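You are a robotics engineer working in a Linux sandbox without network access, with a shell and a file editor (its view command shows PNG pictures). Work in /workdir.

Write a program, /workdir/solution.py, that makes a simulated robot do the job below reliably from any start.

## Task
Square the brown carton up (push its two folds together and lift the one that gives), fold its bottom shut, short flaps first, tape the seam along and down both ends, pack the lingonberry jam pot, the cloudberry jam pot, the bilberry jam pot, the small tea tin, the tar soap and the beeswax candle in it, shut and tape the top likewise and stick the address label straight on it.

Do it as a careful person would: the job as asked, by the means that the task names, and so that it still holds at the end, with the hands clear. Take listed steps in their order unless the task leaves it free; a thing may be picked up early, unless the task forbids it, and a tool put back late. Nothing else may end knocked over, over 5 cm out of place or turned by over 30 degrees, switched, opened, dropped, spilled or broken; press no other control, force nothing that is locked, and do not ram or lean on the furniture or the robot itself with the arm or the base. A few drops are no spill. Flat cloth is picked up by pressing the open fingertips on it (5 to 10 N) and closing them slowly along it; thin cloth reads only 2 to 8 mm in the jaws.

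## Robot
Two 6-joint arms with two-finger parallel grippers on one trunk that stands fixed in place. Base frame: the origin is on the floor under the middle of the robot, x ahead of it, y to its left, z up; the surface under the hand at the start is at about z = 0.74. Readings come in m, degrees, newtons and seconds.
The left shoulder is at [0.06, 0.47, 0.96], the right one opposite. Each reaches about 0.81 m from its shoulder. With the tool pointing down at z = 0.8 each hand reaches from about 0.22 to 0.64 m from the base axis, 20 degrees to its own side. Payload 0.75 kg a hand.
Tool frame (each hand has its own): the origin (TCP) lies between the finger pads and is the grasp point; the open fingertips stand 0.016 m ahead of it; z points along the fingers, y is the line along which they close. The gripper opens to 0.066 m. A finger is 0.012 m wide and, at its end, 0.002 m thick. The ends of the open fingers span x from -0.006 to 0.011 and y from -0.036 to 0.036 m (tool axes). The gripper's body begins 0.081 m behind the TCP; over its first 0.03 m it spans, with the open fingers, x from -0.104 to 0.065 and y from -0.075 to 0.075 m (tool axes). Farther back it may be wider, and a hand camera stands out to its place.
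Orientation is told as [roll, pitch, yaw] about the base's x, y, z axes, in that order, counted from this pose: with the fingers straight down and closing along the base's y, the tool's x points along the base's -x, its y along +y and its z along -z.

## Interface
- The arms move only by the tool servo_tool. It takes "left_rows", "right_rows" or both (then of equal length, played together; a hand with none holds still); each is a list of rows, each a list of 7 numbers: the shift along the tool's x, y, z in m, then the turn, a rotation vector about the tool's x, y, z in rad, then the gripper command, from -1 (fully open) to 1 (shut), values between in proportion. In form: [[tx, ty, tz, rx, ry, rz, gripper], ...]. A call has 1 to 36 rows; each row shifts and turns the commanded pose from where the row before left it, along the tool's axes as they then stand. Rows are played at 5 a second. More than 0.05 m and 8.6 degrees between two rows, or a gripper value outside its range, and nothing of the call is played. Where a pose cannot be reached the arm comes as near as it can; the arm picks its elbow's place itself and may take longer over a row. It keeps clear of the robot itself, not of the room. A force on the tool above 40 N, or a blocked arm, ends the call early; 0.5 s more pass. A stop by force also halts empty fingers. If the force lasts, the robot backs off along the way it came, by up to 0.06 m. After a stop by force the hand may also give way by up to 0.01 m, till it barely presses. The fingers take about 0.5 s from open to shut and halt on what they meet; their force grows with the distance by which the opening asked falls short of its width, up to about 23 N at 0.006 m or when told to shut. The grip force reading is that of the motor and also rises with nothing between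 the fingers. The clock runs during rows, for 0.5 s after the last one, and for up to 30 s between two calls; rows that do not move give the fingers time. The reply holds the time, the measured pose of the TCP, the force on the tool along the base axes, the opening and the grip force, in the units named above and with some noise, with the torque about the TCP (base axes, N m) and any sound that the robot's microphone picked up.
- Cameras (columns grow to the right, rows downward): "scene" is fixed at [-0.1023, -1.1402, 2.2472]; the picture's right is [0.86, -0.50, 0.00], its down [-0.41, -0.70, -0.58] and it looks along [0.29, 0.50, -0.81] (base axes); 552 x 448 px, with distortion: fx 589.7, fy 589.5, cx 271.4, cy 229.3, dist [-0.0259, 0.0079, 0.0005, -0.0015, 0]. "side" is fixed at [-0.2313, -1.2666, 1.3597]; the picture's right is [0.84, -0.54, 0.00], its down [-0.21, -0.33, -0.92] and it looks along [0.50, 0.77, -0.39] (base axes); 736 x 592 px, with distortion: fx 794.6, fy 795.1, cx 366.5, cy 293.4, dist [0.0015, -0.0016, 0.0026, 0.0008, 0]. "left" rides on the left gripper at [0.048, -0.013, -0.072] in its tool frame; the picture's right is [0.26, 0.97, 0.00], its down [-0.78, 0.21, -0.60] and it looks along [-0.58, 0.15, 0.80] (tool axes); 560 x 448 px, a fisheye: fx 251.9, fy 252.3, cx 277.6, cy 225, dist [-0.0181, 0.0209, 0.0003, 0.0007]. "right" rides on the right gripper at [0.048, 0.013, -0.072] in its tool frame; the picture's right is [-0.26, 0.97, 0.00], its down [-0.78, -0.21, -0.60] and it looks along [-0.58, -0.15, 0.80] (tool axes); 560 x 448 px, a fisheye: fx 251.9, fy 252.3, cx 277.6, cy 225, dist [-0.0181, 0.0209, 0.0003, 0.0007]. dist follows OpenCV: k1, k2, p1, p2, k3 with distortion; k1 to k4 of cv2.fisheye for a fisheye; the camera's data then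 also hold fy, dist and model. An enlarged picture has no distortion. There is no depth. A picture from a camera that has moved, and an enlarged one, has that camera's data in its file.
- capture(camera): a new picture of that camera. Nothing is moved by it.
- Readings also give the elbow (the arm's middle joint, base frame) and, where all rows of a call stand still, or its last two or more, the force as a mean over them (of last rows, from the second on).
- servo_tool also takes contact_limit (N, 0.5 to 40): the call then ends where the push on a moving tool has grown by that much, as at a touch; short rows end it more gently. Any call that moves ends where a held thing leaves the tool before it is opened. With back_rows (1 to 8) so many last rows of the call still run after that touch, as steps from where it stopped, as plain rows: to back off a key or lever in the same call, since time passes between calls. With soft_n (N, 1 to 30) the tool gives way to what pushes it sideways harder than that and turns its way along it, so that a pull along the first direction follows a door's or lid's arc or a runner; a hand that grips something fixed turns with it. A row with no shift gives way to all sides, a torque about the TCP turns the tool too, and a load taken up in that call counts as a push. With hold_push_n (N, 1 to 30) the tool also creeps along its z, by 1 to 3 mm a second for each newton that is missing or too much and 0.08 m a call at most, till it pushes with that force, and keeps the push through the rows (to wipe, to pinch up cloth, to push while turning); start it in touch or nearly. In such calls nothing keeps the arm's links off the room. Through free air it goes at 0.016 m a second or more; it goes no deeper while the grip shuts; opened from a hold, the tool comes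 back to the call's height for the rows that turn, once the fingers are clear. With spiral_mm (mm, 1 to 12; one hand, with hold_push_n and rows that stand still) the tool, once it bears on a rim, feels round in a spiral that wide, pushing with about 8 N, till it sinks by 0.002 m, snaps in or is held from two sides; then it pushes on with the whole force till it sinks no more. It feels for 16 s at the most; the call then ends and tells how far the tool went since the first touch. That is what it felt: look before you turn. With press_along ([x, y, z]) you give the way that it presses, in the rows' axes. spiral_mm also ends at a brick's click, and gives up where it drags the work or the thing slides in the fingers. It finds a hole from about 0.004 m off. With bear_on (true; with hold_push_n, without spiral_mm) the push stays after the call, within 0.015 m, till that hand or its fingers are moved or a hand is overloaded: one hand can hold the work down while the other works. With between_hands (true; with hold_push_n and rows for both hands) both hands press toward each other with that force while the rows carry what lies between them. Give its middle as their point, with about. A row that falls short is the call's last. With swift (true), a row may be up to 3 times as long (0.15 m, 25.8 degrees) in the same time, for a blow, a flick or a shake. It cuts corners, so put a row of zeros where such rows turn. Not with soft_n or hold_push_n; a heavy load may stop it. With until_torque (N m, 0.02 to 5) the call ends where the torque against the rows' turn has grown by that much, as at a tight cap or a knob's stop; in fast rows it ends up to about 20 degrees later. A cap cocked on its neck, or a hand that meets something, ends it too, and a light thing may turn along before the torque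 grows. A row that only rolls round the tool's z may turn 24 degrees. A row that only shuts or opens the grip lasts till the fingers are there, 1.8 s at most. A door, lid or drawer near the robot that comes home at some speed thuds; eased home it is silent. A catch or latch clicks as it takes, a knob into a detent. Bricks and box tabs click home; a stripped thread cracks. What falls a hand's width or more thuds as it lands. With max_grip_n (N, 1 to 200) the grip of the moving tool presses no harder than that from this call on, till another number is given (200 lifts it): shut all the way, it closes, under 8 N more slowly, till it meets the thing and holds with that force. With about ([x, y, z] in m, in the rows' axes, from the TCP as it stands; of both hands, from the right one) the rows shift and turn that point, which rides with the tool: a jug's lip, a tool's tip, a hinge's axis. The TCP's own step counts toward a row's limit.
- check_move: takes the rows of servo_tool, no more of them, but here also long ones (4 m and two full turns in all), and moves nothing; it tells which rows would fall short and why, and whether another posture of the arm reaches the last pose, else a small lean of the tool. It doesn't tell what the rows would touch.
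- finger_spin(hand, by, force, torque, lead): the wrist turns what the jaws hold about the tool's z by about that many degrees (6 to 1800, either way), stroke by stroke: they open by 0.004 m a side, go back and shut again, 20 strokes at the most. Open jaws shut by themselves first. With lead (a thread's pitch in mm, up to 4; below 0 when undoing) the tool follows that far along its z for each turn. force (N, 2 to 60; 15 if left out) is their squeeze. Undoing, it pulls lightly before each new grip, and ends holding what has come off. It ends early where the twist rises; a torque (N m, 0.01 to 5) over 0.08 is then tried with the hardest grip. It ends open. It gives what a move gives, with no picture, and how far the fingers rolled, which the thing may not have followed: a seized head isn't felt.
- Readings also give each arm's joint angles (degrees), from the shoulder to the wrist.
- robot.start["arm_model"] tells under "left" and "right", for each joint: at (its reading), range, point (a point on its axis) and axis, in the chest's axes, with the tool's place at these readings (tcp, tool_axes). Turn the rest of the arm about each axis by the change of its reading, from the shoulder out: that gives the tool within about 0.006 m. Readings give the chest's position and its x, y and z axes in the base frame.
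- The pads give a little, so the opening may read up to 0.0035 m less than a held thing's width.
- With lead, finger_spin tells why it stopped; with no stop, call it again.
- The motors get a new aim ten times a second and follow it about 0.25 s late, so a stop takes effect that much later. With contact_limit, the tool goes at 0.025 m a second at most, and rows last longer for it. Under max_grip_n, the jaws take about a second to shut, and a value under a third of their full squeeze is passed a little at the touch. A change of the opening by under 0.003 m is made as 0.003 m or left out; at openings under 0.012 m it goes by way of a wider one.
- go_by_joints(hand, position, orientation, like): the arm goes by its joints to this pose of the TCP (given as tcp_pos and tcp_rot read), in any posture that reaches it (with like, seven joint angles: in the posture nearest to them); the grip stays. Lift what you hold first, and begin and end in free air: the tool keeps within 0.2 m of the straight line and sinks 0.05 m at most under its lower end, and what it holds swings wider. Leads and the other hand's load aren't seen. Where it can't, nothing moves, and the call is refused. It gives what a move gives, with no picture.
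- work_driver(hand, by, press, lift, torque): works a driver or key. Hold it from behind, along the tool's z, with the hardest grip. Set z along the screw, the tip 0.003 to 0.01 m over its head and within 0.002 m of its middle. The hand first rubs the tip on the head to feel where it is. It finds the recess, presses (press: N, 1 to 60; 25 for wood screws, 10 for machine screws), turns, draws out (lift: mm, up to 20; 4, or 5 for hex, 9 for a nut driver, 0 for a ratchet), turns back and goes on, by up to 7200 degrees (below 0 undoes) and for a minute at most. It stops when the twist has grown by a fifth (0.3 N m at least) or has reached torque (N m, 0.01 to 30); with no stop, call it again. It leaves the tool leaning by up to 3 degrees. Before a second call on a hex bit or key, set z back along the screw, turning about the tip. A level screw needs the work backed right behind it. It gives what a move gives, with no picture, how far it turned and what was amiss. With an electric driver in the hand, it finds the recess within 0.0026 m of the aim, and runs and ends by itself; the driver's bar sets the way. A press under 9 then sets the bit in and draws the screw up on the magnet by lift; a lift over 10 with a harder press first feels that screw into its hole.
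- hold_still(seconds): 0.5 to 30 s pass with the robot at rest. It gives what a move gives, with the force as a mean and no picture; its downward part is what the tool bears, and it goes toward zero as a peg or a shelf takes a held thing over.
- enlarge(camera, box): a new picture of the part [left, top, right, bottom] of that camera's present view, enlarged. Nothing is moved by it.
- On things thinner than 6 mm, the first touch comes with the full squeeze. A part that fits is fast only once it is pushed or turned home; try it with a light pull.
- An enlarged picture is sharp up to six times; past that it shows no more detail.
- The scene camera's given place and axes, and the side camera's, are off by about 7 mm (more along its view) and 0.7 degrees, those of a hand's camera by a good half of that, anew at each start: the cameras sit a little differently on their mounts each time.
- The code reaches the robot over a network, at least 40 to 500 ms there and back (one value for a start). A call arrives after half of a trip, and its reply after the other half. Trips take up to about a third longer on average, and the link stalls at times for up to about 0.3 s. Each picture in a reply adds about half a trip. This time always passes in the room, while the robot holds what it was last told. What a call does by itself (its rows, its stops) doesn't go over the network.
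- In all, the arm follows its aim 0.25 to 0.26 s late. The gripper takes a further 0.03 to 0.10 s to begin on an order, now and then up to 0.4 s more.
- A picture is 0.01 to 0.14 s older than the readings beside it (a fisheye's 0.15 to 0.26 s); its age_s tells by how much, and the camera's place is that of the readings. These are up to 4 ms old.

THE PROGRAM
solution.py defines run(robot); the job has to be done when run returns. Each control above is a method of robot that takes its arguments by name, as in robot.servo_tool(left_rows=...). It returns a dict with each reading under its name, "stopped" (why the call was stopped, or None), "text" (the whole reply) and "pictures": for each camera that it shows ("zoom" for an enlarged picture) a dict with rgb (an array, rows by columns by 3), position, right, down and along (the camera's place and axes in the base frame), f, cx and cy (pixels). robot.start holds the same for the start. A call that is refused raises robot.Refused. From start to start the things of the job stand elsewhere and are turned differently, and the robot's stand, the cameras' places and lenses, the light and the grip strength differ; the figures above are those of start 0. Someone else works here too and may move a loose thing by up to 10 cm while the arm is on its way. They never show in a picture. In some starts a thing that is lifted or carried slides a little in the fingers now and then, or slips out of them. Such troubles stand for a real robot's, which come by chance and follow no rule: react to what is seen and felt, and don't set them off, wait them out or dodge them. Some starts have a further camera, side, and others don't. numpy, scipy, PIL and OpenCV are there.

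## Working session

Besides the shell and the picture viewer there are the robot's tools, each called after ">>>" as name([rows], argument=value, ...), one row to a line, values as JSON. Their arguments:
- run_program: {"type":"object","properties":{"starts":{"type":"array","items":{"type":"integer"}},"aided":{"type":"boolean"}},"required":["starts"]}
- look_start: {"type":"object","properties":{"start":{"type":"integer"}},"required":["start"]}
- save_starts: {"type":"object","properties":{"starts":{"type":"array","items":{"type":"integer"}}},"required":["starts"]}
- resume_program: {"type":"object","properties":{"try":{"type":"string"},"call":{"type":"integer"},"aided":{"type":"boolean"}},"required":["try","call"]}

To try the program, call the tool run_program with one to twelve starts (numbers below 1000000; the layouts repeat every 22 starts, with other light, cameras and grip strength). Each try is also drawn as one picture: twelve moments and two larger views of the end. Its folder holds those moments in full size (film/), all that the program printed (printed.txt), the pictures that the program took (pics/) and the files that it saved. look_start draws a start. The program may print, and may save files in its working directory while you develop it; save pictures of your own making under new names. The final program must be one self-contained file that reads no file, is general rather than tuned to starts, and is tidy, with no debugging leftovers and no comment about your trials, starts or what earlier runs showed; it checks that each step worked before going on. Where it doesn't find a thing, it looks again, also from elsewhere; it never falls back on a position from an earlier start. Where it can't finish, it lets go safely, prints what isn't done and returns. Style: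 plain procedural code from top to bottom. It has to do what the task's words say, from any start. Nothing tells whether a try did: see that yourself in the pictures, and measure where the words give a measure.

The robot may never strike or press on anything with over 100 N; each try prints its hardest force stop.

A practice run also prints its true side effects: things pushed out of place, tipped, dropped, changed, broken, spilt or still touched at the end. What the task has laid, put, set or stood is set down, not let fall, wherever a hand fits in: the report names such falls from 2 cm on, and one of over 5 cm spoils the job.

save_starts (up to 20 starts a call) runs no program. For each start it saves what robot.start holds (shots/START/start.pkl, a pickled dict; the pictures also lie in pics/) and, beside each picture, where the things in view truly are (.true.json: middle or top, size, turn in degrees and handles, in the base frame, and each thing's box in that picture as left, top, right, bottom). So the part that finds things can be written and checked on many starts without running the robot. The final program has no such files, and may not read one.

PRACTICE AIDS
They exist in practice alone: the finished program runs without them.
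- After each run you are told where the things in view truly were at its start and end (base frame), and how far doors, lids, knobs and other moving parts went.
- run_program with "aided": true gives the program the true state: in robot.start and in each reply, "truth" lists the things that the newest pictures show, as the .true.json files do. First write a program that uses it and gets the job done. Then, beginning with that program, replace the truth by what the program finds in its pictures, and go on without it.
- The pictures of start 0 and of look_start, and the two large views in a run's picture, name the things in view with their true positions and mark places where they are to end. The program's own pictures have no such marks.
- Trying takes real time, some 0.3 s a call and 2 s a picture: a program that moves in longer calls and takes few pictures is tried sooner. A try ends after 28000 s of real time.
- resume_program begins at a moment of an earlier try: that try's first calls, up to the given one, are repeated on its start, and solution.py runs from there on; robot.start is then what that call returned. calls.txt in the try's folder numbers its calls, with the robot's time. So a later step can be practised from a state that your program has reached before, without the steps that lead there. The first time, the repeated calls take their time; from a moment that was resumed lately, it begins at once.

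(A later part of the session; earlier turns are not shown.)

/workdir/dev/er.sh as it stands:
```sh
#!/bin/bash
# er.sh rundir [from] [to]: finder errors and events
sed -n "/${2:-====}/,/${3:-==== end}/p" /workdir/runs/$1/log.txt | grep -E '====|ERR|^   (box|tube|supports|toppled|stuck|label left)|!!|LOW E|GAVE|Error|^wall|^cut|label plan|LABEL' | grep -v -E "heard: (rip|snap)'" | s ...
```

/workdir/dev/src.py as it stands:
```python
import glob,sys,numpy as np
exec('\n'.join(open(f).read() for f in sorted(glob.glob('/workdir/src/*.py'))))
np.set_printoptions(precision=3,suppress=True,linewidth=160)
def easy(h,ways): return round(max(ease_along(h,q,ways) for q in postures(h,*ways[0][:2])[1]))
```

```bash
cd /workdir; sed -n '1,/^def lower_into_box/p' src/c_goods.py; sed -n '/^def choose_places/,$p' src/c_goods.py
```

```text
# ---------------------------------------------------------------- handling the goods

GOODS = {  # height, width in the fingers and colour
    'lingonberry jam pot': (0.063, 0.048, 'red'), 'cloudberry jam pot': (0.063, 0.048, 'orange'),
    'bilberry jam pot': (0.063, 0.048, 'purple'), 'small tea tin': (0.068, 0.05, 'green'),
    'tar soap': (0.026, 0.044, 'card'), 'beeswax candle': (0.058, 0.042, 'yellow')}
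SOAP = 'tar soap'
CANS = [name for name in GOODS if name != SOAP]


def hand_outline(opening):
    """Points on the hand, in the tool's axes."""
    points = []
    for z, x0, x1, y in ((0.016, -0.005, 0.009, 0.003), (-0.005, -0.011, 0.015, 0.012), (-0.026, -0.018, 0.022, 0.021),
                         (-0.047, -0.025, 0.028, 0.029)):
        points += [(x, s * (y + opening / 2), z) for x in (x0, x1) for s in (-1, 1)]
    points += [(x, y, z) for x in (-0.035, 0.027) for y in np.linspace(-0.075, 0.075, 5) for z in (-0.068, -0.1)]
    for x, z in ((0.065, -0.066), (0.065, -0.088), (-0.064, -0.113), (-0.102, -0.096), (-0.112, -0.13)):
        points += [(x, y, z) for y in (-0.023, 0.023)]
    points += [(x, y, z) for x, y in ((0.032, 0), (-0.032, 0), (0, 0.032), (0, -0.032)) for z in (-0.13, -0.17, -0.21)]
    return np.array(points)


HAND_OUTLINE = {OPEN: hand_outline(0.066), SHUT: hand_outline(0)}


def block(centre, az, length, width, rounding, height):
    """An upright block: half its length and width, grown by rounding."""
    return vec(centre[0], centre[1], az, length, width, rounding, TABLE + height)


def lies(name):
    return name == SOAP or name in S['toppled']


def good_block(name):
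    centre, az = S['goods'][name]
    height, width, _ = GOODS[name]
    if lies(name):
        return block(centre, az, 0.033, width / 2, 0, min(height, width))
    return block(centre, 0, 0, 0, width / 2, height)


def fixtures():
    """The gun, the label on its feeder, the robot's stand and the leaning sheet."""
    (gun, gun_az), (label, label_az), (sheet, sheet_az) = S['gun'], S['label'], S['sheet']
    blocks = [block(gun + 0.033 * heading(gun_az), 0, 0, 0, 0.056, 0.058), block(gun, gun_az, 0.155, 0.04, 0, 0.05),
              block(label + 0.026 * heading(label_az), label_az, 0.06, 0.06, 0, 0.076),
              block(label, label_az, 0.057, 0.038, 0, 0.076), block(vec(-0.13, 0), 0, 0.3, 0.7, 0, 0.093)]
    return blocks + [block(sheet + (0.2 + 0.5 * h) * heading(sheet_az), sheet_az, 0.2, 0.22, 0, h + 0.04)
                     for h in np.arange(0, 0.3, 0.04)]


def box_block(c, az):
    return block(c, az, LONG + 0.005, SHORT + 0.005, 0, S['crease'] + FLAP)


def obstacles(but=None):
    """All that stands on the table; the carton comes last."""
    blocks = fixtures() + [good_block(name) for name in S['goods'] if name != but]
    if 'box' in S:
        return blocks + [box_block(*S['box'])]
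    (O, az), angle = S['carton'], math.radians(S['wall angle'])
    return blocks + [block(O + 0.075 * math.cos(angle) * heading(az), az, 0.107 + 0.075 * abs(math.cos(angle)), 0.123, 0, 0.009 + 0.15 * math.sin(angle))]


def clearance(points, blocks):
    """How far each point is from the nearest block."""
    B = np.array(blocks)
    d = points[:, None, :2] - B[:, :2]
    cos, sin = np.cos(np.radians(B[:, 2])), np.sin(np.radians(B[:, 2]))
    u, v = np.abs(d[..., 0] * cos + d[..., 1] * sin) - B[:, 3], np.abs(d[..., 1] * cos - d[..., 0] * sin) - B[:, 4]
    flat = np.hypot(np.maximum(u, 0), np.maximum(v, 0)) + np.minimum(np.maximum(u, v), 0) - B[:, 5]
    return np.maximum(flat, points[:, None, 2] - B[:, 6]).min(axis=1)


def room_for(pose, blocks):
    return clearance(HAND_OUTLINE[SHUT if SHUT in pose[2:] else OPEN] @ pose[1].T + pose[0], blocks).min()


def grasps(hand, name, centre, az, tilt, hold, slack=0):
    """The ways to grip a good at a place and at the height hold, best first.

    On one that lies, the jaws may be askew by slack, and then lean sideways a little."""
    blocks, found = obstacles(but=name), []
    turns = [(a, 0, 0) for a in range(-180, 180, 15)]
    if lies(name) and az is not None:
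        turns = [(az + half + askew, askew, lean) for half in (0, 180) for askew in range(-slack, slack + 1, 8)
                 for lean in ((0, -11, 11) if slack else (0,))]
    for a, askew, lean in turns:
        pose = (centre + (hold + 0.0003 * abs(lean)) * Z, pointing(a, 90 - tilt) @ turn(X, lean))
        easy = min(max(ease(reach, q) for q in qs) for reach, qs in (postures(hand, *raised(pose, h)) for h in (0, 0.07)))
        room = room_for(pose, blocks) if easy > 2 else 0
        if room > 0.007:
            found.append((min(room, 0.035) + 0.0005 * (min(easy, 25) - abs(askew) - 3 * abs(lean)), pose))
    return sorted(found, key=lambda g: -g[0])


def carry_path(name, first, last):
    """The lowest clear way from one grasp to another."""
    blocks = obstacles(but=name)
    for height in (0.04, 0.07, 0.095, 0.125, 0.23):
        path = [raised(first, height), *between(raised(first, height), raised(last, height), 24)]
        feet = np.array([p * vec(1, 1, 0) + (TABLE + height - 0.005) * Z for p, R in path[1:-1]])
        if clearance(feet, blocks).min() > 0.045 and min(room_for(pose, blocks) for pose in path[3:-3]) > 0.02:
            break
    return [first, path[0], path[12], path[-1], last]


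def plan_shift(name, spots, usable=lambda centre, az: True):
    """A hand and a path that take a good to the first of the spots that will do."""
    centre, az = S['goods'][name]
    hold = 0.023 if name == SOAP else 0.031 if lies(name) else GOODS[name][0] - 0.012
    holds = {tilt: hold - tilt / 9000 for tilt in (0, 15, 30, 45, 60)}
    picks = {(h, t): grasps(h, name, centre, az, t, holds[t], 24 if name == SOAP else 8)[:4] for t in holds for h in HANDS}
    for spot in spots:
        plans = []
        for (hand, tilt), options in picks.items():
            puts = grasps(hand, name, spot, None, tilt, holds[tilt]) if options else []
            plans += [(min(a[0], b[0]) + 0.2 * max(a[0], b[0]) - 0.0003 * tilt - 0.001 * steps_for(a[1], b[1], 1, 20), hand, a[1], b[1])
                      for a in options for b in puts]
        for _, hand, first, last in sorted(plans, key=lambda plan: -plan[0])[:25]:
            if usable(spot, azimuth(last[1][:, 1]) - 90):
                path = carry_path(name, first, last)
                if best_posture(hand, [hover(first), first, *(raised(pose, 0.025) for pose in path[1:-1]), last, hover(last)])[0] > 1:
                    return hand, path
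    return None


def hover(grasp, distance=0.17):
    """The pose from which the hand comes down to a grasp."""
    p, R = grasp[:2]
    return p + distance * unit(Z - R[:, 2]), R, OPEN


def park(hand):
    """Take a hand out of the other one's way."""
    pose = (SHOULDER[hand] + vec(0.3, -0.15 if hand == 'left' else 0.0, 0.1), STRAIGHT_DOWN, OPEN)
    if np.linalg.norm(tool(hand)[0] - pose[0]) > 0.03:
        travel(hand, pose)


def holding(hand, name):
    return 0.02 < gap(hand) < GOODS[name][1] + 0.007


def back_off(hand, name, pose):
    """Open the hand, draw it back from a grasp and see where the good stands."""
    set_grip(hand, OPEN, rest=4)
    go(hand, hover(pose, 0.09))
    seen = find_good(hand, name)
    go(hand, hover(pose))
    if not seen:
        find_goods()


def pick_up(hand, name, path):
    """Look at a good from close by and grip it. Gives the pose in which it is held, if it is."""
    park('left' if hand == 'right' else 'right')
    (before, before_az), (p, R) = S['goods'][name], path[0]
    travel(hand, hover(path[0]), *path)
    go(hand, hover(path[0], 0.09))
    if not find_good(hand, name):
        go(hand, hover(path[0]))
        find_goods()
        return None
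    centre, az = S['goods'][name]
    pose = (p + centre - before, turn(Z, wrap(az - before_az, 180) * lies(name)) @ R)
    go(hand, hover(pose, 0.04))
    trim(hand)
    if go(hand, pose, speed=0.08) and tool(hand)[0][2] < pose[0][2] + 0.009:
        set_grip(hand, SHUT, rest=5)
        if holding(hand, name):
            return pose
    back_off(hand, name, pose)
    return None


def carry(hand, name, grasp, path):
    """Carry a gripped good along a path. Tells whether it got there; if not, it is on the table again."""
    S['bias'][hand][2] += 0.012  # a rising hand falls well short
    if go(hand, path[0], speed=0.1) and holding(hand, name):
        trim(hand, gain=0.4)
        if go(hand, *path[1:], speed=0.14) and holding(hand, name):
            return True
    if holding(hand, name):
        shift(hand, 0.03 * Z)
        go(hand, raised(grasp, tool(hand)[0][2] - grasp[0][2]), raised(grasp, 0.02), speed=0.1)
        trim(hand)
        go(hand, grasp, speed=0.05)
    else:
        set_grip(hand, OPEN, rest=8)
        go(hand, raised(S['aim'][hand], 0.04), raised(hover(grasp, 0.09), max(0, tool(hand)[0][2] - grasp[0][2] - 0.04)))
    back_off(hand, name, grasp)
    return False


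def shift_good(name, plan):
    """Try to set a good down at another spot on the table."""
    hand, path = plan
    grasp, put = pick_up(hand, name, path), path[-1]
    if grasp and carry(hand, name, grasp, [*path[1:-1], raised(put, 0.02)]):
        trim(hand)
        go(hand, put, speed=0.05)
        S['goods'][name] = (put[0] * vec(1, 1, 0) + TABLE * Z, azimuth(put[1][:, 1]) - 90)
        back_off(hand, name, put)


def plan_nudge(name):
    """A hand and a path that push a good into the open, and where it gets to. A fallen can is pushed along itself."""
    (centre, az), blocks, plans = S['goods'][name], obstacles(but=name), []
    ways = az + (vec(0, 180) if name in S['toppled'] else np.arange(0, 360, 90 if name == SOAP else 30))
    for way, length in grid(ways, (0.05, 0.08, 0.11)):
        track = centre + np.outer(np.linspace(0, length, 9), heading(way))
        room = clearance(track, blocks)
        if room.min() < min(0.026, room[0]) - 0.004 or room[-1] < room[0] + 0.015 or table_margin(track[-1:])[0] < 0.06:
            continue
        half = 0.04 if lies(name) and abs(wrap(way - az, 180)) < 45 else 0.03
        steps = ((-0.02, 0.14), (-0.02, 0.012), (length / 3, 0.012), (length / 1.5, 0.012), (length, 0.012), (length - 0.02, 0.03))
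        for R in (pointing(*turned) for turned in grid(range(0, 360, 20), (85, 70, 55, 42))):
            path = [tip_at(centre + (s - half) * heading(way) + up * Z, R, SHUT) for s, up in steps]
            low_touch = R[:, 2] @ heading(way) > (0 if lies(name) else 0.45)  # a can that is pushed high up falls over
            free = min(room_for(pose, blocks) for pose in path) if low_touch else 0
            plans += [(min(room[-1], 0.09) + 2 * min(free, 0.025) - 0.2 * length, hand, path, track[-1])
                      for hand in HANDS if free > 0.008 and best_posture(hand, path)[0] > 1]
    return max(plans, key=lambda plan: plan[0])[1:] if plans else None


def nudge(name):
    """Try to push a good that the fingers cannot get round to where they can. Tells whether there was a way."""
    plan = plan_nudge(name)
    log('nudge', name, plan and plan[2])
    if plan:
        hand, path, goal = plan
        park('left' if hand == 'right' else 'right')
        travel(hand, *path)
        go(hand, raised(path[1], 0.07))
        trim(hand)
        if go(hand, path[1], speed=0.06):
            go(hand, *path[2:], speed=0.04)
            S['goods'][name] = (goal, S['goods'][name][1])
        lift_off(hand, 0.11)
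        find_goods()
    return bool(plan)


def table_margin(spots):
    return np.minimum(spots[:, :2] - S['table'], S['table'] + TABLE_SIZE - spots[:, :2]).min(axis=1)


def free_spots(name, keep_out=()):
    """The places on the table where a good could stand with room for the fingers."""
    spots = table_spots(0.04)
    spots = spots[clearance(spots, obstacles(but=name)) > 0.052]
    return spots[clearance(spots, keep_out) > 0.028] if len(keep_out) else spots


def work_area():
    """What the hands and the carton sweep over till the box is packed."""
    (O, az), (P, pop_az), (W, box_az) = S['carton'], S['pop place'], S['box place']
    start, goal, askew = O + 0.075 * heading(az), P + 0.075 * heading(pop_az), wrap(az - pop_az)
    margin = np.interp(abs(askew), [7, 30], [0.01, 0.04])
    zones = [block(start + s * (goal - start), az, 0.19, 0.13, 0, 1) for s in np.linspace(0.2, 1, 5)]
    zones += [block(goal, pop_az + s * askew, 0.18, 0.123, margin, 1) for s in np.linspace(0, 1, 6)]
    zones += [block(start, 0, 0, 0, 0.24, 1)] * (abs(askew) > 40)
    zones += [block(gun_grasp(90)[0] - 0.01 * heading(S['gun'][1]), S['gun'][1], 0.03, 0.06, 0.012, 1)]
    return zones + [block(P + 0.055 * heading(pop_az), pop_az, 0.325, 0.1, 0, 1),
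                    block(P - 0.2 * heading(pop_az + 90), pop_az, 0.1, 0.2, 0, 1),
                    block(W - 0.035 * heading(box_az + 90), box_az, 0.105, 0.355, 0, 1),
                    block(W - 0.07 * heading(box_az + 90), box_az, LONG + 0.05, SHORT + 0.12, 0, 1)]


def goods_in(zones):
    names = [name for name, (centre, _) in S['goods'].items() if clearance(centre[None], zones)[0] < 0.018]
    return sorted(names, key=lambda name: -S['goods'][name][0][1])


def plan_parking(name, zones):
    """A way to set a good down outside of zones: near by, with room round it and in the right arm's reach."""
    spots = free_spots(name, zones + [block(obstacles()[-1][:2], S['carton'][1], 0.182, 0.123, 0.07, 1)])
    room = np.minimum(clearance(spots, obstacles(but=name)), 0.08)
    left, right = (np.linalg.norm((spots - SHOULDER[hand])[:, :2], axis=1) for hand in HANDS)
    far = 0.3 * (right > 0.58) + 2 * np.maximum(np.minimum(left, right) - 0.58, 0)
    order = np.argsort(0.4 * np.linalg.norm(spots - S['goods'][name][0], axis=1) - 4 * room - 3 * np.minimum(table_margin(spots), 0.09) + far)
    return plan_shift(name, spots[np.r_[order[:9:3], order[20::70]]])


def clear_work_area():
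    """Move the goods out of the carton's way, and also those that the box would later stand in front of."""
    zones = work_area() + [block(S['packing place'][0] + vec(0.24, 0.085, 0), 0, 0.14, 0.18, 0, 1)]
    for _ in range(20):
        for name in goods_in(zones):
            plan = plan_parking(name, zones)
            if plan:
                shift_good(name, plan)
                break
        else:
            if not any(nudge(name) for name in goods_in(work_area())):
                break
    if goods_in(work_area()):
        raise GiveUp('the goods could not be moved out of the way')


# ---------------------------------------------------------------- packing

SLOTS = dict(zip(GOODS, ((1, -1), (-1, -1), (1, 1), (-1, 1), (0, 1), (0, -1))))  # along and across the box


def plan_packing(name, centre, az, least_ease):
    """The right hand's path that takes a good into its slot. The hand rolls to reach into the corners."""
    c, box_az = S['box']
    e, f = axes_of(box_az)
    along, across = SLOTS[name]
    tilt, hold = (28, 0.03) if lies(name) else (12, GOODS[name][0] - 0.003)  # the lean lifts the hand's camera over the flaps
    level = pointing(box_az + 90 * across, 90 - tilt)
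    R = turn(f, -20 * along) @ level
    slot = c + 0.048 * along * e + 0.034 * across * f + (0.022 + 0.94 * hold if along else 0.013 + hold) * Z
    entry = slot * vec(1, 1, 0) - 0.008 * across * f - 0.008 * along * e + (TABLE + LOW + FLAP + 0.025 + hold) * Z
    for _, first in grasps('right', name, centre, az, tilt, hold)[:8]:
        top = hover(first, (entry[2] - first[0][2]) * 0.98)[:2]
        a0 = azimuth(first[1][:, 1]) - 90
        for swing in sorted(wrap(box_az + 90 * across - a0) + vec(0, -360, 360), key=abs)[:2]:
            way = [(top[0] + s * (entry - top[0]), pointing(a0 + s * swing, 90 - tilt)) for s in (0.25, 0.5, 0.75, 1)]
            path = [first, raised(first, 0.03), top, *way, (entry, R), (entry * vec(1, 1, 0) + (slot[2] + 0.03) * Z, R), (slot, R)]
            if best_posture('right', [first, *(raised(pose, 0.02) for pose in path[1:-2]), *path[-2:]])[0] > least_ease:
                return path
    return None


def lower_into_box(name, entry, above, slot):
def choose_places():
    """Where the carton is popped open and where the box stands: in both arms' reach and clear of what must stay."""
    edge, gun_y = S['table'][0], S['gun'][0][1]
    fixed, y = fixtures(), max(-0.18, gun_y + 0.38)
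    far_edge = np.array([(0.123, s, TABLE) for s in np.arange(-0.27, 0.23, 0.02)])
    for x in np.arange(np.clip(S['carton'][0][0], edge + 0.12, max(0.4, edge + 0.12)), 0.305, -0.005):
        if clearance(far_edge + vec(x, y, 0), fixed).min() > 0.025:
            break
    S['pop place'] = (vec(x, y, TABLE), -87.0)
    for x in np.arange(max(0.37, edge + 0.112), edge + 0.11, -0.01):
        if clearance(vec(x + 0.14, -0.125, TABLE)[None], fixed)[0] > 0.05:
            break
    S['box place'] = (vec(x, -0.115 + 0.5 * max(0, x - 0.38), TABLE), -5.0)
    S['packing place'] = (vec(max(0.37, x), -0.25, TABLE), -2.0)
    x = min(x, max(0.362, edge + 0.075))  # the left arm must reach lower for the top; the full box may overhang a little
    S['top place'] = (vec(x, -0.115 + 0.5 * max(0, x - 0.34), TABLE), -5.0)
```

```bash
cd /workdir; bash dev/er.sh 099_start80 | cut -c1-2600; ls runs/099_start80/*.pk; cat dev/off.py | head -40
```

```text
==== survey 0 t0| supports {'tar so': .97, 'lingon': .93, 'cloudb': .97, 'bilber': .84, 'small ': .93, 'beeswa': .94}| survey tar -2,-2,+0.4 | ling -1,-0 | clou -1,+0 | bilb -2,-1 | smal -1,-1 | bees -0,-1 | -1,-0,-.2 wall 2/2.0 at [.491 -.179] -90 | gun -0,+2,+0.5 | label -0,-1,-.3 cpu 31
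== clear_work_area 29 t42| good bees -1,-2| good bees -0,-2| good bilb -1,-1| good bilb -1,-1| good clou -1,-0| good clou +2,+1| good ling +2,+0| good ling +2,+1| good smal -84,+46| supports {'tar so': .99, 'lingon': .6, 'cloudb': .87, 'bilber': .89, 'small ': .94, 'beeswa': .85}| toppled? lingonberry jam pot .05 .5469493258923929 [.273 .272 177.972] .6242410706012366| goods tar -2,-1,-.6 | ling -223,+1074 | clou +0,+1 | bilb -3,-1 | smal -1,-0 | bees -1,+0 cpu 12| good smal +3,+0| good smal +1,+0
== square_up 130 t275| carton +0,+1,-.3 wall 2/2.0 at [.492 -.178] -90| carton +0,+0,+0.2 wall 2/2.0 at [.399 -.171] -94|[169] !! ['stopped in row 5 (right hand): the force on the tool passed its limit at 40 N (the readings are from after the stop)|[170] !! ['stopped in row 4 (right hand): the force on the tool passed its limit at 40 N (the readings are from after the stop)| carton +1,+0,-.3 wall 2/2.0 at [.394 -.167] -89|s.93| tube -3,+5,-.6 wall 12/None at [.404 -.135] -90 cpu 2|[228] !! ['stopped in row 4 (right hand): the force on the tool passed its limit at 40 N (the readings are from after the stop)|s.93| tube -3,+1,-.3 wall 88/None at [.412 -.105] -90 cpu 2
== stand_up 236 t472|s.91| box -2,-1,+0.2 f-1/0 n6/-0 l1/1 r2/-0 at [.378 -.112] -5 cpu 4
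== shut_flaps 250 t508|s.87| box -1,-2,-.4 f58/57 n5/-0 l-1/-1 r3/-0 at [.383 -.116] -7 cpu 3|s.91| box +3,-2,-.3 f59/57 n60/57 l-1/-1 r3/-0 at [.386 -.117] -7 cpu 3|s.86| box +3,-4,-.3 f92/88 n58/80 l29/30 r2/-2 at [.385 -.124] -7 cpu 3|s.91| box -0,-3,+0.0 f96/88 n74/84 l48/45 r1/-2 at [.382 -.127] -9 cpu 3|s.87| box +2,-1,-.3 f82/90 n85/90 l93/90 r91/90 at [.383 -.126] -9
== tape_seam 299 t634| still_there gun ?|wall 1 True 8 0|wall at -.007218751046819377 -.01099803470964184|wall -1 True 61 0|cut low True|cut True|s.96| box +2,-1,-.3 f81/90 n80/90 l87/90 r89/90 at [.384 -.128] -9
== turn_over 402 t831|s.98| box -3,-0,+0.3 f0/-0 n6/0 l1/-0 r3/1 at [.375 -.148] -10 cpu 3
== pack 431 t900|s.95| box -5,-0,+0.1 f-1/-0 n7/0 l1/-0 r2/0 at [.374 -.249] -2 cpu 3| good ling -223,+1074| supports {'tar so': .98, 'lingon': .59, 'cloudb': .78, 'bilber': .89, 'small ': .82, 'beeswa': .77}| toppled? lingonberry jam pot .05 .538504027380106 [.274 .318 175.54] .5837829123045157| toppled? lingonberry jam pot .13 .538504027380106 [.274 .318 175.54] .5837829123045157| toppled? lingonberry jam pot .3 .4036359908128918 [.289 .039 88.758] .5820027722012827| goods tar -1,+0,+0.2 | ling -212,+1115 | clou -0,-0 | bilb -2,+1 | smal -0,-1 | bees -1,-0 cpu 18| good ling -212,+1115| supports {'tar so': .98, 'lingon': .57, 'cloudb': .81, 'bilber': .91, 'small ': .82, 'beeswa': .78}| toppled? lingonberry jam pot .05 .5439557680644762 [.276 .329 -2.628] .5765530810331252| toppled? lingonberry jam pot .13 .5517758513875051 [.276 .329 -2.628] .5765530810331252| toppled? lingonberry jam pot .3 .5525274875234409 [.276 .329 -2.628] .5765530810331252| goods tar -2,+0,-.4 | ling -209,+1158 | clou -0,-0 | bilb -3,+1 | smal -0,-1 | bees -1,-1 cpu 17| good ling -209,+1158| supports {'tar so': .97, 'lingon': .65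, 'cloudb': .8, 'bilber': .89, 'small ': .81, 'beeswa': .77}| toppled? lingonberry jam pot .05 .5524692895232199 [.276 .33 -4.829] .5844032234814941| toppled? lingonberry jam pot .13 .5296601942805764 [.274 .322 174.79] .5465925975089259| toppled? lingonberry jam pot .3 .5806154385187299 [.276 .33 -4.829] .5844032234814941| goods tar -2,+1,+0.6 | ling -212,+1118 | clou -0,+0 | bilb -3,+1 | smal -1,-1 | bees -1,+0 cpu 17| good ling -212,+1118| supports {'tar so': .97, 'lingon': .67, 'cloudb': .79, 'bilber': .89, 'small ': .83, 'beeswa': .77}| toppled? lingonberry jam pot .05 .5635755690299555 [.274 .317 174.754] .5839054497578346| toppled? lingonberry jam pot .13 .5635755690299555 [.274 .317 174.754] .5839054497578346| toppled? lingonberry jam pot .3 .543930243949123 [.274 .317 -4.276] .5801398607295697| goods tar -2,+0,-.2 | ling -214,+1113 | clou -0,-0 | bilb -3,+1 | smal -0,-1 | bees -1,-0 cpu 20| good ling -214,+1113| supports {'tar so': .98, 'lingon': .57, 'cloudb': .81, 'bilber': .9, 'small ': .82, 'beeswa': .77}| toppled? lingonberry jam pot .05 .5584017214698281 [.272 .285 -.736] .5997538527380066| toppled? lingonberry jam pot .13 .5601493150382734 [.272 .297 -.131] .5717331162368697| toppled? lingonberry jam pot .3 .4151714993822009 [.288 .04 89.979] .5308047995961966| goods tar -2,+1,+0.3 | ling -211,+1117 | clou -0,-0 | bilb -2,+1 | smal +0,-1 | bees -1,-0 cpu 18| good ling -211,+1117| supports {'tar so': .98, 'lingon': .64, 'cloudb': .79, 'bilbe
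== end 702 t1438|
runs/099_start80/state_130.pk
runs/099_start80/state_236.pk
runs/099_start80/state_250.pk
runs/099_start80/state_29.pk
runs/099_start80/state_299.pk
runs/099_start80/state_402.pk
runs/099_start80/state_431.pk
# offline harness: real perception code on saved pictures
exec(open('/workdir/dev/src.py').read()); sys.path.insert(0,'/workdir/dev'); from mont import mont
import json,pickle,os,time
def fresh(): S.clear(); S.update(offsets={h:np.zeros(15) for h in HANDS},doubt=first_doubt(),heard='',tone=dict.fromkeys(HANDS,TABLE_TONE))
def vload(f):
    global call
    p=json.load(open(f[:-4]+'.json')); p['rgb']=cv2.imread(f)[...,::-1].copy(); h='left' if f.endswith('left.png') else 'right'; S['now']=p['now']
    call=lambda *a,**k:{'pictures':{h:p}}
    v=look(h); v['file']=f; return v
def num(f): return int(os.path.basename(f).split('_')[0][1:])
def truth_near(f,span=6):
    T={}
    for g in sorted(glob.glob(os.path.dirname(f)+'/p[0-9]*.json'),key=num):
        if ('survey' in f and 'survey' in g) or ('survey' not in f and num(f)<=num(g)<=num(f)+span):
            for t in json.load(open(g))['truth'] or []: T.setdefault(t['name'].replace('brown carton ',''),t)
    return T
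def draw(v,states,k=2):
    im=cv2.resize(v['rgb'][...,::-1],None,fx=k,fy=k,interpolation=cv2.INTER_CUBIC); fr=cv2.resize(v['free'],None,fx=k,fy=k); im[fr<.5]=im[fr<.5]*0.6
    for n,s in states.items():
        m=match(v,n,s,1.5)
        for (u,w),g,r in zip(m['uv'],m['weight'],m['rim']): cv2.circle(im,(int((u+.5)*k),int((w+.5)*k)),2 if r else 1,(255,255,0) if g>.4 else (255,0,255),-1)
    return im
def pics(run,stage,h='[lr]*t'): return sorted(glob.glob(f'/workdir/runs/{run}/p*_{stage}_{h}.png'),key=num)
def log(*a): print(*a)
def true_states(T):
    o={}
    for n,t in T.items():
        k={'red tape gun':'gun','address label':'label','brown carton':'carton'}.get(n,n)
        if k in GOODS or k in('gun','label','carton'): o[k]=vec(*t['centre'][:2],t['yaw']+90*(k=='label'))
    return o
def report(T):
    out=[]
    for k,s in true_states(T).items():
        p=S['goods'].get(k) if k in GOODS else S.get(k)
        out.append(k[:4]+(' MISSING' if p is None else ' %+.0f,%+.0f'%tuple((p[0][:2]-s[:2])*1000)+('' if k in GOODS and k!=SOAP else ',%+.1f'%wrap(p[1]-s[2],180 if k==SOAP else 360))))
    return ' | '.join(out)
```

```bash
cd /workdir; sed -n '1,245p' src/b_zfind.py
```

```text
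# ---------------------------------------------------------------- finding things

SURVEY = {  # x, y, azimuth and pitch of the hands for a first look round
    'left': ((0.34, 0.28, 0, 90), (0.42, 0.18, 0, 72), (0.3, 0.04, 0, 90), (0.44, 0.2, -90, 55), (0.4, 0.0, -70, 60)),
    'right': ((0.34, -0.8, 0, 90), (0.42, -0.62, 0, 72), (0.34, -0.5, 0, 90), (0.42, -0.45, -90, 65), (0.45, -0.38, 0, 55),
              (0.42, -0.27, 0, 72), (0.3, -0.17, 0, 90), (0.42, -0.25, 80, 55))}
LANDMARKS = {  # a height on the thing, its colour there and the azimuths to try
    'flat': (0.005, 'card', range(-150, 30, 5)), 'gun': (0.05, 'orange', range(-180, 180, 6)),
    'label': (0.075, 'white', range(-90, 90, 6)), 'sheet': (0.005, 'white', range(-20, 21, 4)),
    'tar soap': (0.026, 'card', range(-90, 90, 12)), 'beeswax candle': (0.05, 'yellow', [0])}
TABLE_SIZE = vec(0.7, 1.3)
FLAPS = ('right', 'far', 'left', 'near')
ALL_OPEN, ALL_SHUT = dict.fromkeys(FLAPS, 0), dict.fromkeys(FLAPS, 90)


def grid(*axes):
    return np.stack(np.meshgrid(*axes, indexing='ij'), axis=-1).reshape(-1, len(axes)).astype(float)


def around(centre, radius, step):
    return vec(centre[0], centre[1], TABLE) + grid(*2 * [np.arange(-radius, radius + 1e-6, step)], [0])


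def place_of(state):
    return vec(state[0], state[1], TABLE), float(state[2])


def spot(views, name, spots):
    """The best rating for a landmark among spots on the table, and its state."""
    height, colour, azimuths = LANDMARKS[name]
    near = sum(pixels(cv2.dilate(in_sight(view, colour), np.ones((13, 13))), project(view, spots + height * Z)) for view in views)
    if near.max() < 0.8:
        return 0, None
    return best_state(views, name, spots[near >= 0.8], azimuths)


def take_bearings(views):
    """Find the landmarks picture by picture, then let those seen more than once tell the arms' offsets."""
    spots, guesses, paired = grid(np.arange(0.22, 0.86, 0.008), np.arange(-1, 0.5, 0.008), [TABLE]), {}, []
    for name in ('flat', 'gun', 'label', 'beeswax candle'):
        sightings = []
        for view in views:
            rating, state = spot([view], name, spots)
            if rating > 0.45:
                state, support = fit([view], {name: state})[name]
                sightings += [(rating * support, state, match(view, name, state, 1.5))] if support > 0.6 else []
        if sightings:
            guesses[name] = best = max(sightings, key=lambda s: s[0])[1]
            paired += [m for _, state, m in sightings if np.linalg.norm(state[:2] - best[:2]) < 0.07 and abs(state[2] - best[2]) < 20]
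    found = fit(views, guesses, paired=paired, learn=True) if guesses else {}
    return {name: state for name, (state, support) in found.items() if support > 0.5}


def find_table(views):
    """The table's near right corner: where a top of its size covers the most of its colour."""
    xs, ys = np.arange(0.1, 1.1, 0.005), np.arange(-1.25, 0.65, 0.005)
    spots = grid(xs, ys, [TABLE])
    seen = sum(pixels(view['free'], project(view, spots)) for view in views)
    red = sum(pixels(in_sight(view, 'table'), project(view, spots)) for view in views)
    sums = cv2.integral((np.minimum(red / (seen + 0.2), 0.6) - 0.3 * np.minimum(seen, 1)).reshape(len(xs), -1))
    i, j = np.round(TABLE_SIZE / 0.005).astype(int)
    covered = sums[i:, j:] - sums[:-i, j:] - sums[i:, :-j] + sums[:-i, :-j]
    if covered.max() < 0.03 * i * j:
        raise GiveUp('the table is not to be seen')
    return vec(xs[0], ys[0]) + 0.005 * (np.array(np.unravel_index(covered.argmax(), covered.shape)) - 0.5)


def table_spots(margin):
    return grid(*[np.arange(low + margin, low + size - margin, 0.005) for low, size in zip(S['table'], TABLE_SIZE)], [TABLE])


def side_colours(views, place):
    """How much of a can's side is seen in each good's colour."""
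    shares, seen = np.zeros(len(GOODS)), 1
    for view in views:
        way = view['eye'] - vec(place[0], place[1], TABLE)
        heights = [h for h in np.arange(0.006, 0.05, 0.004) if (0.065 - h) * np.linalg.norm(way[:2]) > 0.006 * way[2]]
        if heights:
            side = np.concatenate([arc(vec(place[0], place[1], TABLE + h), 0.021, azimuth(way) - 60, azimuth(way) + 60, 7) for h in heights])
            uv = project(view, side)
            shares += [pixels(view[colour], uv) @ pixels(view['free'], uv) for _, _, colour in GOODS.values()]
            seen += (pixels(view['free'], uv) * (1 - pixels(view['white'], uv))).sum()
    return dict(zip(GOODS, shares / seen))


def spot_cans(views, names, spots):
    """Where the round goods of these names stand among spots, as far as they are seen."""
    places, peaks = spots * (1, 1, 0), []
    rating = search(views, 'cloudberry jam pot', np.median(places, axis=0), places)
    while rating.max() > 0.2 and len(peaks) < 10:
        peaks.append((places[rating.argmax()], rating.max()))
        rating[np.linalg.norm(places - peaks[-1][0], axis=1) < 0.045] = 0
    scores = np.array([[good * (0.25 + side_colours(views, place)[name]) for place, good in peaks] for name in names]).reshape(len(names), -1)
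    return {names[i]: peaks[j][0] for i, j in zip(*linear_sum_assignment(-scores)) if scores[i, j] > 0.11}


def right_way_round(views, state):
    """The flat carton's state, or its half turn: the slits between the flaps lie 0.15 m from the first fold."""
    def brightness(s):
        (c, az), lows = place_of(s), []
        points = c + 0.009 * Z + grid(np.arange(0.037, 0.056, 0.002), [-0.1, -0.085, -0.07, 0.07, 0.085, 0.1]) @ axes_of(az)
        for view in views:
            uv = project(view, points).reshape(-1, 6, 2)
            lows += list(pixels(view['tint'], uv)[..., 2].min(axis=0)[pixels(view['free'], uv).min(axis=0) > 0.9])
        return np.mean(lows) if lows else 4.4

    return min(state, state + vec(*0.15 * heading(state[2])[:2], 180), key=brightness)


def shading(view, name, state):
    """How well the carton's faces cover the picture's card: their outsides are lit, the walls' insides dark."""
    faces, painted = [face for _, face in shape(name, state, view['eye'])], np.zeros(view['free'].shape, np.uint8)
    for k in np.argsort([-np.linalg.norm(face.mean(axis=0) - view['eye']) for face in faces]):
        corners, share = faces[k], np.linspace(0, 0.8, 5)[:, None, None]
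        outline = project(view, corners + share * (np.roll(corners, -1, axis=0) - corners)).transpose(1, 0, 2).reshape(-1, 2)
        outside = np.cross(corners[1] - corners[0], corners[3] - corners[0]) @ (view['eye'] - corners[0]) > 0
        cv2.fillPoly(painted, [outline.round().astype(np.int32)], 1 if outside else 2 if k % 3 == 1 else 3)
    card, dark = view['carton'] / 255, view['dark'] / 255
    likes = (2 * card - 1, 2 * np.maximum(card, dark) - 1, dark)
    return sum((like * view['free'])[painted == k + 1].sum() for k, like in enumerate(likes))


def evidence(views, name, state):
    """How much the pictures speak for a state. Creases and faces that are seen edge on tell nothing."""
    total = 0
    for view in views:
        m = match(view, name, state, 2)
        total += (m['weight'] - 0.42) @ (np.clip(m['breadth'] / 10 - 0.4, 0, 1) * (m['rim'] | m['loose']))
        total += shading(view, name, state) / 150 if name in ('carton', 'box') else 0
    return total


def locate(views, name, place, radius, swing, rest=()):
    """Search for a thing round a place and fit it from several starts. Gives its state and how well the pictures bear that out."""
    step = min(0.01, radius / 6)
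    rating, state = best_state(views, name, around(place[0], radius, step), place[1] + np.arange(-swing, swing + 1, 5), rest)
    starts = [best_state(views, name, around(state, 3 * step, step), [state[2] + turned], rest)[1] for turned in (-12, -6, 6, 12) if swing]
    fits = [(*found, evidence(views, name, found[0])) for found in (fit(views, {name: start})[name] for start in [state, *starts])]
    state, support, _ = max(fits, key=lambda f: f[2])
    return fit(views, {name: state}, (2, 1.5))[name][0], min(support, 2 * rating)


def spot_lying(views, name, centre, upright):
    """Look for a can on its side, in ever wider circles. Gives its state if that suits the pictures better than upright."""
    spots = table_spots(0.01)
    spots = spots[clearance(spots, obstacles(but=name)) > 0.012]
    for radius, every in ((0.05, 1), (0.13, 3), (0.3, 7)):
        near = spots[np.linalg.norm(spots - centre, axis=1) < radius][::every]
        rating, state = best_state(views, 'lying ' + name, near, range(0, 180, 12)) if len(near) else (0, None)
        if rating > 0.35:
            state, support = fit(views, {'lying ' + name: state})['lying ' + name]
            log('   toppled?', name, radius, rating, state, support)
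            if support > max(upright, 0.6):
                return state
    return None


def read_goods(views, names, before=None):
    """Note where these goods are. Those that stood somewhere before may have fallen over. Tells which are not seen."""
    S['goods'], S['toppled'], states, spots = {}, set(), {}, table_spots(0.005)
    spots = spots[clearance(spots, obstacles()) > 0.012]
    rating, state = spot(views, SOAP, spots) if SOAP in names else (0, None)
    if rating > 0.3:
        states[SOAP], spots = state, spots[np.linalg.norm(spots[:, :2] - state[:2], axis=1) > 0.04]
    states.update(spot_cans(views, [name for name in names if name != SOAP], spots))
    found = fit(views, states) if states else {}
    log('   supports', {name[:6]: round(float(v[1]), 2) for name, v in found.items()})
    S['goods'] = {name: place_of(state) for name, (state, support) in found.items() if support > 0.5}
    for name in names if before else ():
        upright = found[name][1] if name in found else 0
        state = spot_lying(views, name, S['goods'].get(name, before[name])[0], upright) if name in CANS and upright < 0.75 else None
        if state is not None:
            S['goods'][name] = place_of(state)
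            S['toppled'].add(name)
    return [name for name in names if name not in S['goods']]


def read_survey(views):
    """Note what the pictures show of all things. Tells which are missing."""
    learn_casts(views)
    states = take_bearings(views)
    rating, sheet = spot(views, 'sheet', grid(np.arange(0.5, 0.9, 0.008), np.arange(-0.8, 0.1, 0.008), [TABLE]))
    states.update({'sheet': sheet} if rating > 0.3 else {})
    missing = [name for name in ('flat', 'gun', 'label', 'sheet') if name not in states]
    if missing:
        return missing
    S.update({name: place_of(states[name]) for name in ('gun', 'label', 'sheet')})
    S['carton'], S['wall angle'], S['table'] = place_of(right_way_round(views, states['flat'])), 2, find_table(views)
    missing = read_goods(views, list(GOODS))
    states.update({name: vec(*centre[:2], az) for name, (centre, az) in S['goods'].items()}, flat=vec(*S['carton'][0][:2], S['carton'][1]))
    found = {name: place_of(state) for name, (state, _) in fit(views, states, learn=True).items()}
    S.update({name: found[name] for name in ('gun', 'label', 'sheet')}, carton=found['flat'], goods={name: found[name] for name in S['goods']})
    return missing


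def look_round(read):
    """Take pictures all over the table, and more from elsewhere as long as read finds something missing in them."""
    views = []
    for aside in (0 * Z, vec(0.03, 0.07, 0), vec(-0.03, -0.07, 0.02)):
        for hand, other in (HANDS, HANDS[::-1]):
            park(other)
            for x, y, az, pitch in SURVEY[hand]:
                travel(hand, (vec(x, y, 1.05) + aside, pointing(az, pitch), OPEN))
                views.append(look(hand))
        park('right')
        missing = read(views)
        if not missing:
            return
    raise GiveUp('not found: ' + ', '.join(missing))


def survey():
    look_round(read_survey)
    choose_places()


def find_goods():
    before = dict(S['goods'])

    def read(views):
        missing = read_goods(views, list(before), before)
        for centre, _ in map(before.get, missing):
            hand = 'left' if centre[1] > 0 else 'right'
            views.append(look_at(hand, centre, azimuth(centre - SHOULDER[hand]), 70, 0.27))
            park(hand)
        return missing and read_goods(views, list(before), before)

    look_round(read)


def find_good(hand, name):
    """Look at a good from where the hand is. Tells whether it is about where it was."""
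    centre, az = S['goods'][name]
    if name in S['toppled']:  # its shiny end mirrors the table, so a search would slip along it
        state, support = fit([look(hand)], {'lying ' + name: vec(*centre[:2], az)}, (5, 3, 2, 1.5))['lying ' + name]
    else:
        state, support = locate([look(hand)], name, (centre, az), 0.02, 15 * (name == SOAP))
    seen = support > 0.5 and np.linalg.norm(state[:2] - centre[:2]) < 0.025
    log('   good', name, state, round(support, 2))
    S['goods'][name] = place_of(state) if seen else S['goods'][name]
    return seen


def look_at(hand, target, az, pitch, distance):
    """A picture from about that way: from the nearest one that the arm takes with ease."""
```

```bash
cd /workdir; ls runs/099_start80/p*clear_work_area*t.png | tail -22 | xargs -n1 basename | tr '\n' ' '; grep -n "supports\|toppled" runs/099_start80/log.txt | head -4;  sed -n '1,135p' src/b_see.py
```

```text
p047_clear_work_area_left.png p056_clear_work_area_left.png p061_clear_work_area_right.png p070_clear_work_area_right.png p074_clear_work_area_right.png p083_clear_work_area_right.png p087_clear_work_area_right.png p091_clear_work_area_left.png p093_clear_work_area_left.png p095_clear_work_area_left.png p097_clear_work_area_left.png p099_clear_work_area_left.png p102_clear_work_area_right.png p104_clear_work_area_right.png p106_clear_work_area_right.png p108_clear_work_area_right.png p110_clear_work_area_right.png p112_clear_work_area_right.png p114_clear_work_area_right.png p116_clear_work_area_right.png p120_clear_work_area_right.png p129_clear_work_area_right.png 18:   supports {'tar so': 0.97, 'lingon': 0.93, 'cloudb': 0.97, 'bilber': 0.84, 'small ': 0.93, 'beeswa': 0.94}
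104:   supports {'tar so': 0.99, 'lingon': 0.6, 'cloudb': 0.87, 'bilber': 0.89, 'small ': 0.94, 'beeswa': 0.85}
105:   toppled? lingonberry jam pot 0.05 0.5469493258923929 [  0.273   0.272 177.972] 0.6242410706012366
538:   supports {'tar so': 0.98, 'lingon': 0.59, 'cloudb': 0.78, 'bilber': 0.89, 'small ': 0.82, 'beeswa': 0.77}
# ---------------------------------------------------------------- pictures

COLOURS = {  # ranges of log(red / green), log(green / blue) and log brightness
    'table': ((0.38, 0.8), (-0.08, 0.23), (2.9, 5.2)), 'card': ((0.08, 0.4), (0.17, 0.47), (3.6, 5.6)),
    'brown': ((0.3, 0.8), (0.3, 1.2), (2.9, 5.2)), 'white': ((-0.12, 0.12), (-0.12, 0.12), (4.9, 6)),
    'yellow': ((0, 0.4), (0.55, 1.3), (4.45, 5.6)), 'orange': ((0.33, 0.7), (0.55, 2), (4.1, 5.4)),
    'red': ((0.85, 2), (-0.5, 0.35), (3.2, 5.2)), 'purple': ((0.25, 0.9), (-1, -0.15), (2.9, 5)),
    'green': ((-1, 0), (0.17, 0.7), (2.9, 5.2))}
TABLE_TONE = vec(0.54, 0.075, 4.98)  # the table's two colour ratios and its log red, as COLOURS expects them
ARM_SPREAD = np.r_[0.9, 0.6, 0.6, 2.6, 2.2, 2.1, [0.015] * 3, [0.0035] * 3, [0.006] * 3]  # joints, foot, camera mount
PICTURE_SPREAD = np.r_[[0.0015] * 3, [0.005] * 3]
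FINGER = np.array([(0.01, 0, 0.016), (-0.005, 0, 0.016), (-0.026, 0, -0.066), (0.017, 0.048, -0.04), (0.01, 0.05, -0.066)])


def offset_effects(hand, q, point):
    """How a point of the hand's camera shifts and turns with each of the arm's offsets."""
    moved = [offset_pose(hand, (point, np.eye(3)), q, change) for change in 0.01 * np.eye(9)]
    return np.c_[np.array([np.r_[p - point, rotvec_of(R)] for p, R in moved]).T * 100, np.kron(np.eye(2), pose_of(hand, q)[1])]


def first_doubt():
    """The covariance of both arms' offsets before any picture: they cancel for a lowered tool ahead of its shoulder."""
    sureness = []
    for hand in HANDS:
        point = SHOULDER[hand] + vec(0.34, 0, -0.11)
        effects = offset_effects(hand, postures(hand, point, STRAIGHT_DOWN)[1][0], point)[:3] * (np.arange(15) < 9) / 0.002
        sureness.append(np.diag(ARM_SPREAD ** -2) + effects.T @ effects)
    return np.linalg.inv(block_diag(*sureness))


def place_camera(view, offsets, own=np.zeros(6)):
    eye, axes = offset_pose(view['hand'], view['read'], view['q'], offsets)
    error = view['effects'][:, 9:] @ offsets[9:] + own
    view['eye'], view['axes'] = eye + error[:3], spin(error[3:]) @ axes


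def project(view, points):
    d = (points - view['eye']) @ view['axes']
    r = np.hypot(d[..., 0], d[..., 1]) + 1e-9
    angle = np.arctan2(r, d[..., 2])
    radius = angle * np.polyval([*view['dist'][::-1], 1], np.minimum(angle ** 2, 2))
    return d[..., :2] * (radius / r)[..., None] * (view['f'], view['fy']) + (view['cx'], view['cy'])


def pixels(image, uv):
    """An image's values at an array of places. Ratings are stored as bytes and read from 0 to 1."""
    places = uv.reshape(-1, 2).astype(np.float32)
    rows = np.resize(places, (len(places) // 512 + 1, 512, 2))
    values = cv2.remap(image, rows, None, cv2.INTER_LINEAR).reshape(-1, *image.shape[2:])
    return values[:len(places)].reshape(uv.shape[:-1] + image.shape[2:]) / np.float32(255 if image.dtype == np.uint8 else 1)


def log_colours(view):
    return np.log(cv2.GaussianBlur(view['rgb'].astype(np.float32), (0, 0), 0.9) + 10)


def sort_colours(view):
    """Rate each pixel for each colour, after taking out the camera's cast."""
    (r, g, b), tone, rated = cv2.split(log_colours(view)), S['tone'][view['hand']], {}
    cast = TABLE_TONE - tone
    tint = np.dstack([r - g + cast[0] / tone[0] * (r - g), g - b + cast[1] / tone[0] * (r - g), (r + g + b) / 3 + 0.7 * cast[2]])
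    view['tint'] = tint = tint.astype(np.float32)
    for name, ranges in COLOURS.items():
        low, high = np.float32(ranges).T
        rated[name] = np.clip(np.minimum(tint - low, high - tint).min(axis=2) / 0.08 + 0.5, 0, 1)
    thing = 1 - rated['table']
    rated.update(carton=np.maximum(rated['card'], 0.6 * rated['brown']), can=thing * (1 - rated['card']),
                 dark=np.clip((4 - tint[..., 2]) / 0.6, 0, 1) * thing)
    view.update({name: np.uint8(255 * rating + 0.5) for name, rating in rated.items()})


def in_sight(view, colour):
    """A colour's rating where neither the fingers nor the picture's rim are in the way."""
    return view[colour] * view['free'] / 255


def learn_casts(views):
    """Take each camera's colour cast from how it shows the table."""
    spots = grid(np.arange(0.33, 0.62, 0.01), np.arange(-0.75, 0.15, 0.01), [TABLE])
    for hand in HANDS:
        samples = [pixels(log_colours(view), project(view, spots))[pixels(view['free'], project(view, spots)) > 0.9]
                   for view in views if view['hand'] == hand]
        r, g, b = np.concatenate(samples).T
        reddish = (r - g > 0.25) & (g - b < 0.45 * (r - g))
        if reddish.sum() > 200:
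            S['tone'][hand] = np.median(np.c_[r - g, g - b, r][reddish], axis=0)
    for view in views:
        sort_colours(view)


def look(hand):
    """A picture from a hand's camera, with its colours sorted and the fingers masked."""
    picture = call('capture', camera=hand)['pictures'][hand]
    eye, axes = np.array(picture['position'], float), np.array([picture[k] for k in ('right', 'down', 'along')], float).T
    view = dict(picture, hand=hand, q=joints(hand), read=(eye, axes), eye=eye, axes=axes, effects=offset_effects(hand, joints(hand), eye))
    rows, columns = np.indices(picture['rgb'].shape[:2])
    free = ((np.hypot(columns - view['cx'], rows - view['cy']) < 1.1 * view['f']) & (rows < 405)).astype(np.uint8)
    p, R = read_tool(hand)
    for side in (-1, 1):
        corners = project(view, p + ((FINGER + gap(hand) / 2 * Y) * (1, side, 1)) @ R.T)
        cv2.fillConvexPoly(free, cv2.convexHull(corners.astype(np.int32)), 0)
    view['free'] = cv2.erode(free, np.ones((13, 13)), borderValue=0).astype(np.float32)
    sort_colours(view)
    place_camera(view, S['offsets'][hand])
    return view


# ---------------------------------------------------------------- shapes
# A thing's state is its x, y and azimuth, and for the carton also the angles of its walls and flaps.

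def arc(centre, radius, first, last, count):
    angles = np.radians(np.linspace(first, last, count))
    return centre + radius * np.c_[np.cos(angles), np.sin(angles), 0 * angles]


def cuboid_faces(centre, az, length, width, height):
    e, f = axes_of(az)
    foot = centre + np.outer((1, -1, -1, 1), length * e) + np.outer((1, 1, -1, -1), width * f)
    return [foot + height * Z] + [np.array([foot[k], foot[k - 1], foot[k - 1] + height * Z, foot[k] + height * Z]) for k in range(4)]


def can_faces(centre, radius, height, eye):
    """An upright cylinder's top and the part of its side that faces the eye."""
    way = (eye - centre)[:2]
    half = math.degrees(math.acos(min(0.98, radius / np.linalg.norm(way))))
    front = arc(centre, radius, azimuth(way) - half, azimuth(way) + half, 9)
    return [arc(centre + height * Z, radius, 0, 342, 20), np.r_[front, front[::-1] + height * Z]]


def carton_faces(middle, e, f, wall_angle, flaps):
    """The walls and flaps of a tube along e x f. Flaps are counted round from the long wall at -f, upper end first."""
    w, long = np.cross(e, f), (LONG + 0.0015) * e
    short = (SHORT + 0.0015) * (math.cos(math.radians(wall_angle)) * e + math.sin(math.radians(wall_angle)) * f)
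    corners, faces = [middle - short - long, middle - short + long, middle + short + long, middle + short - long], []
    for k in range(4):
```

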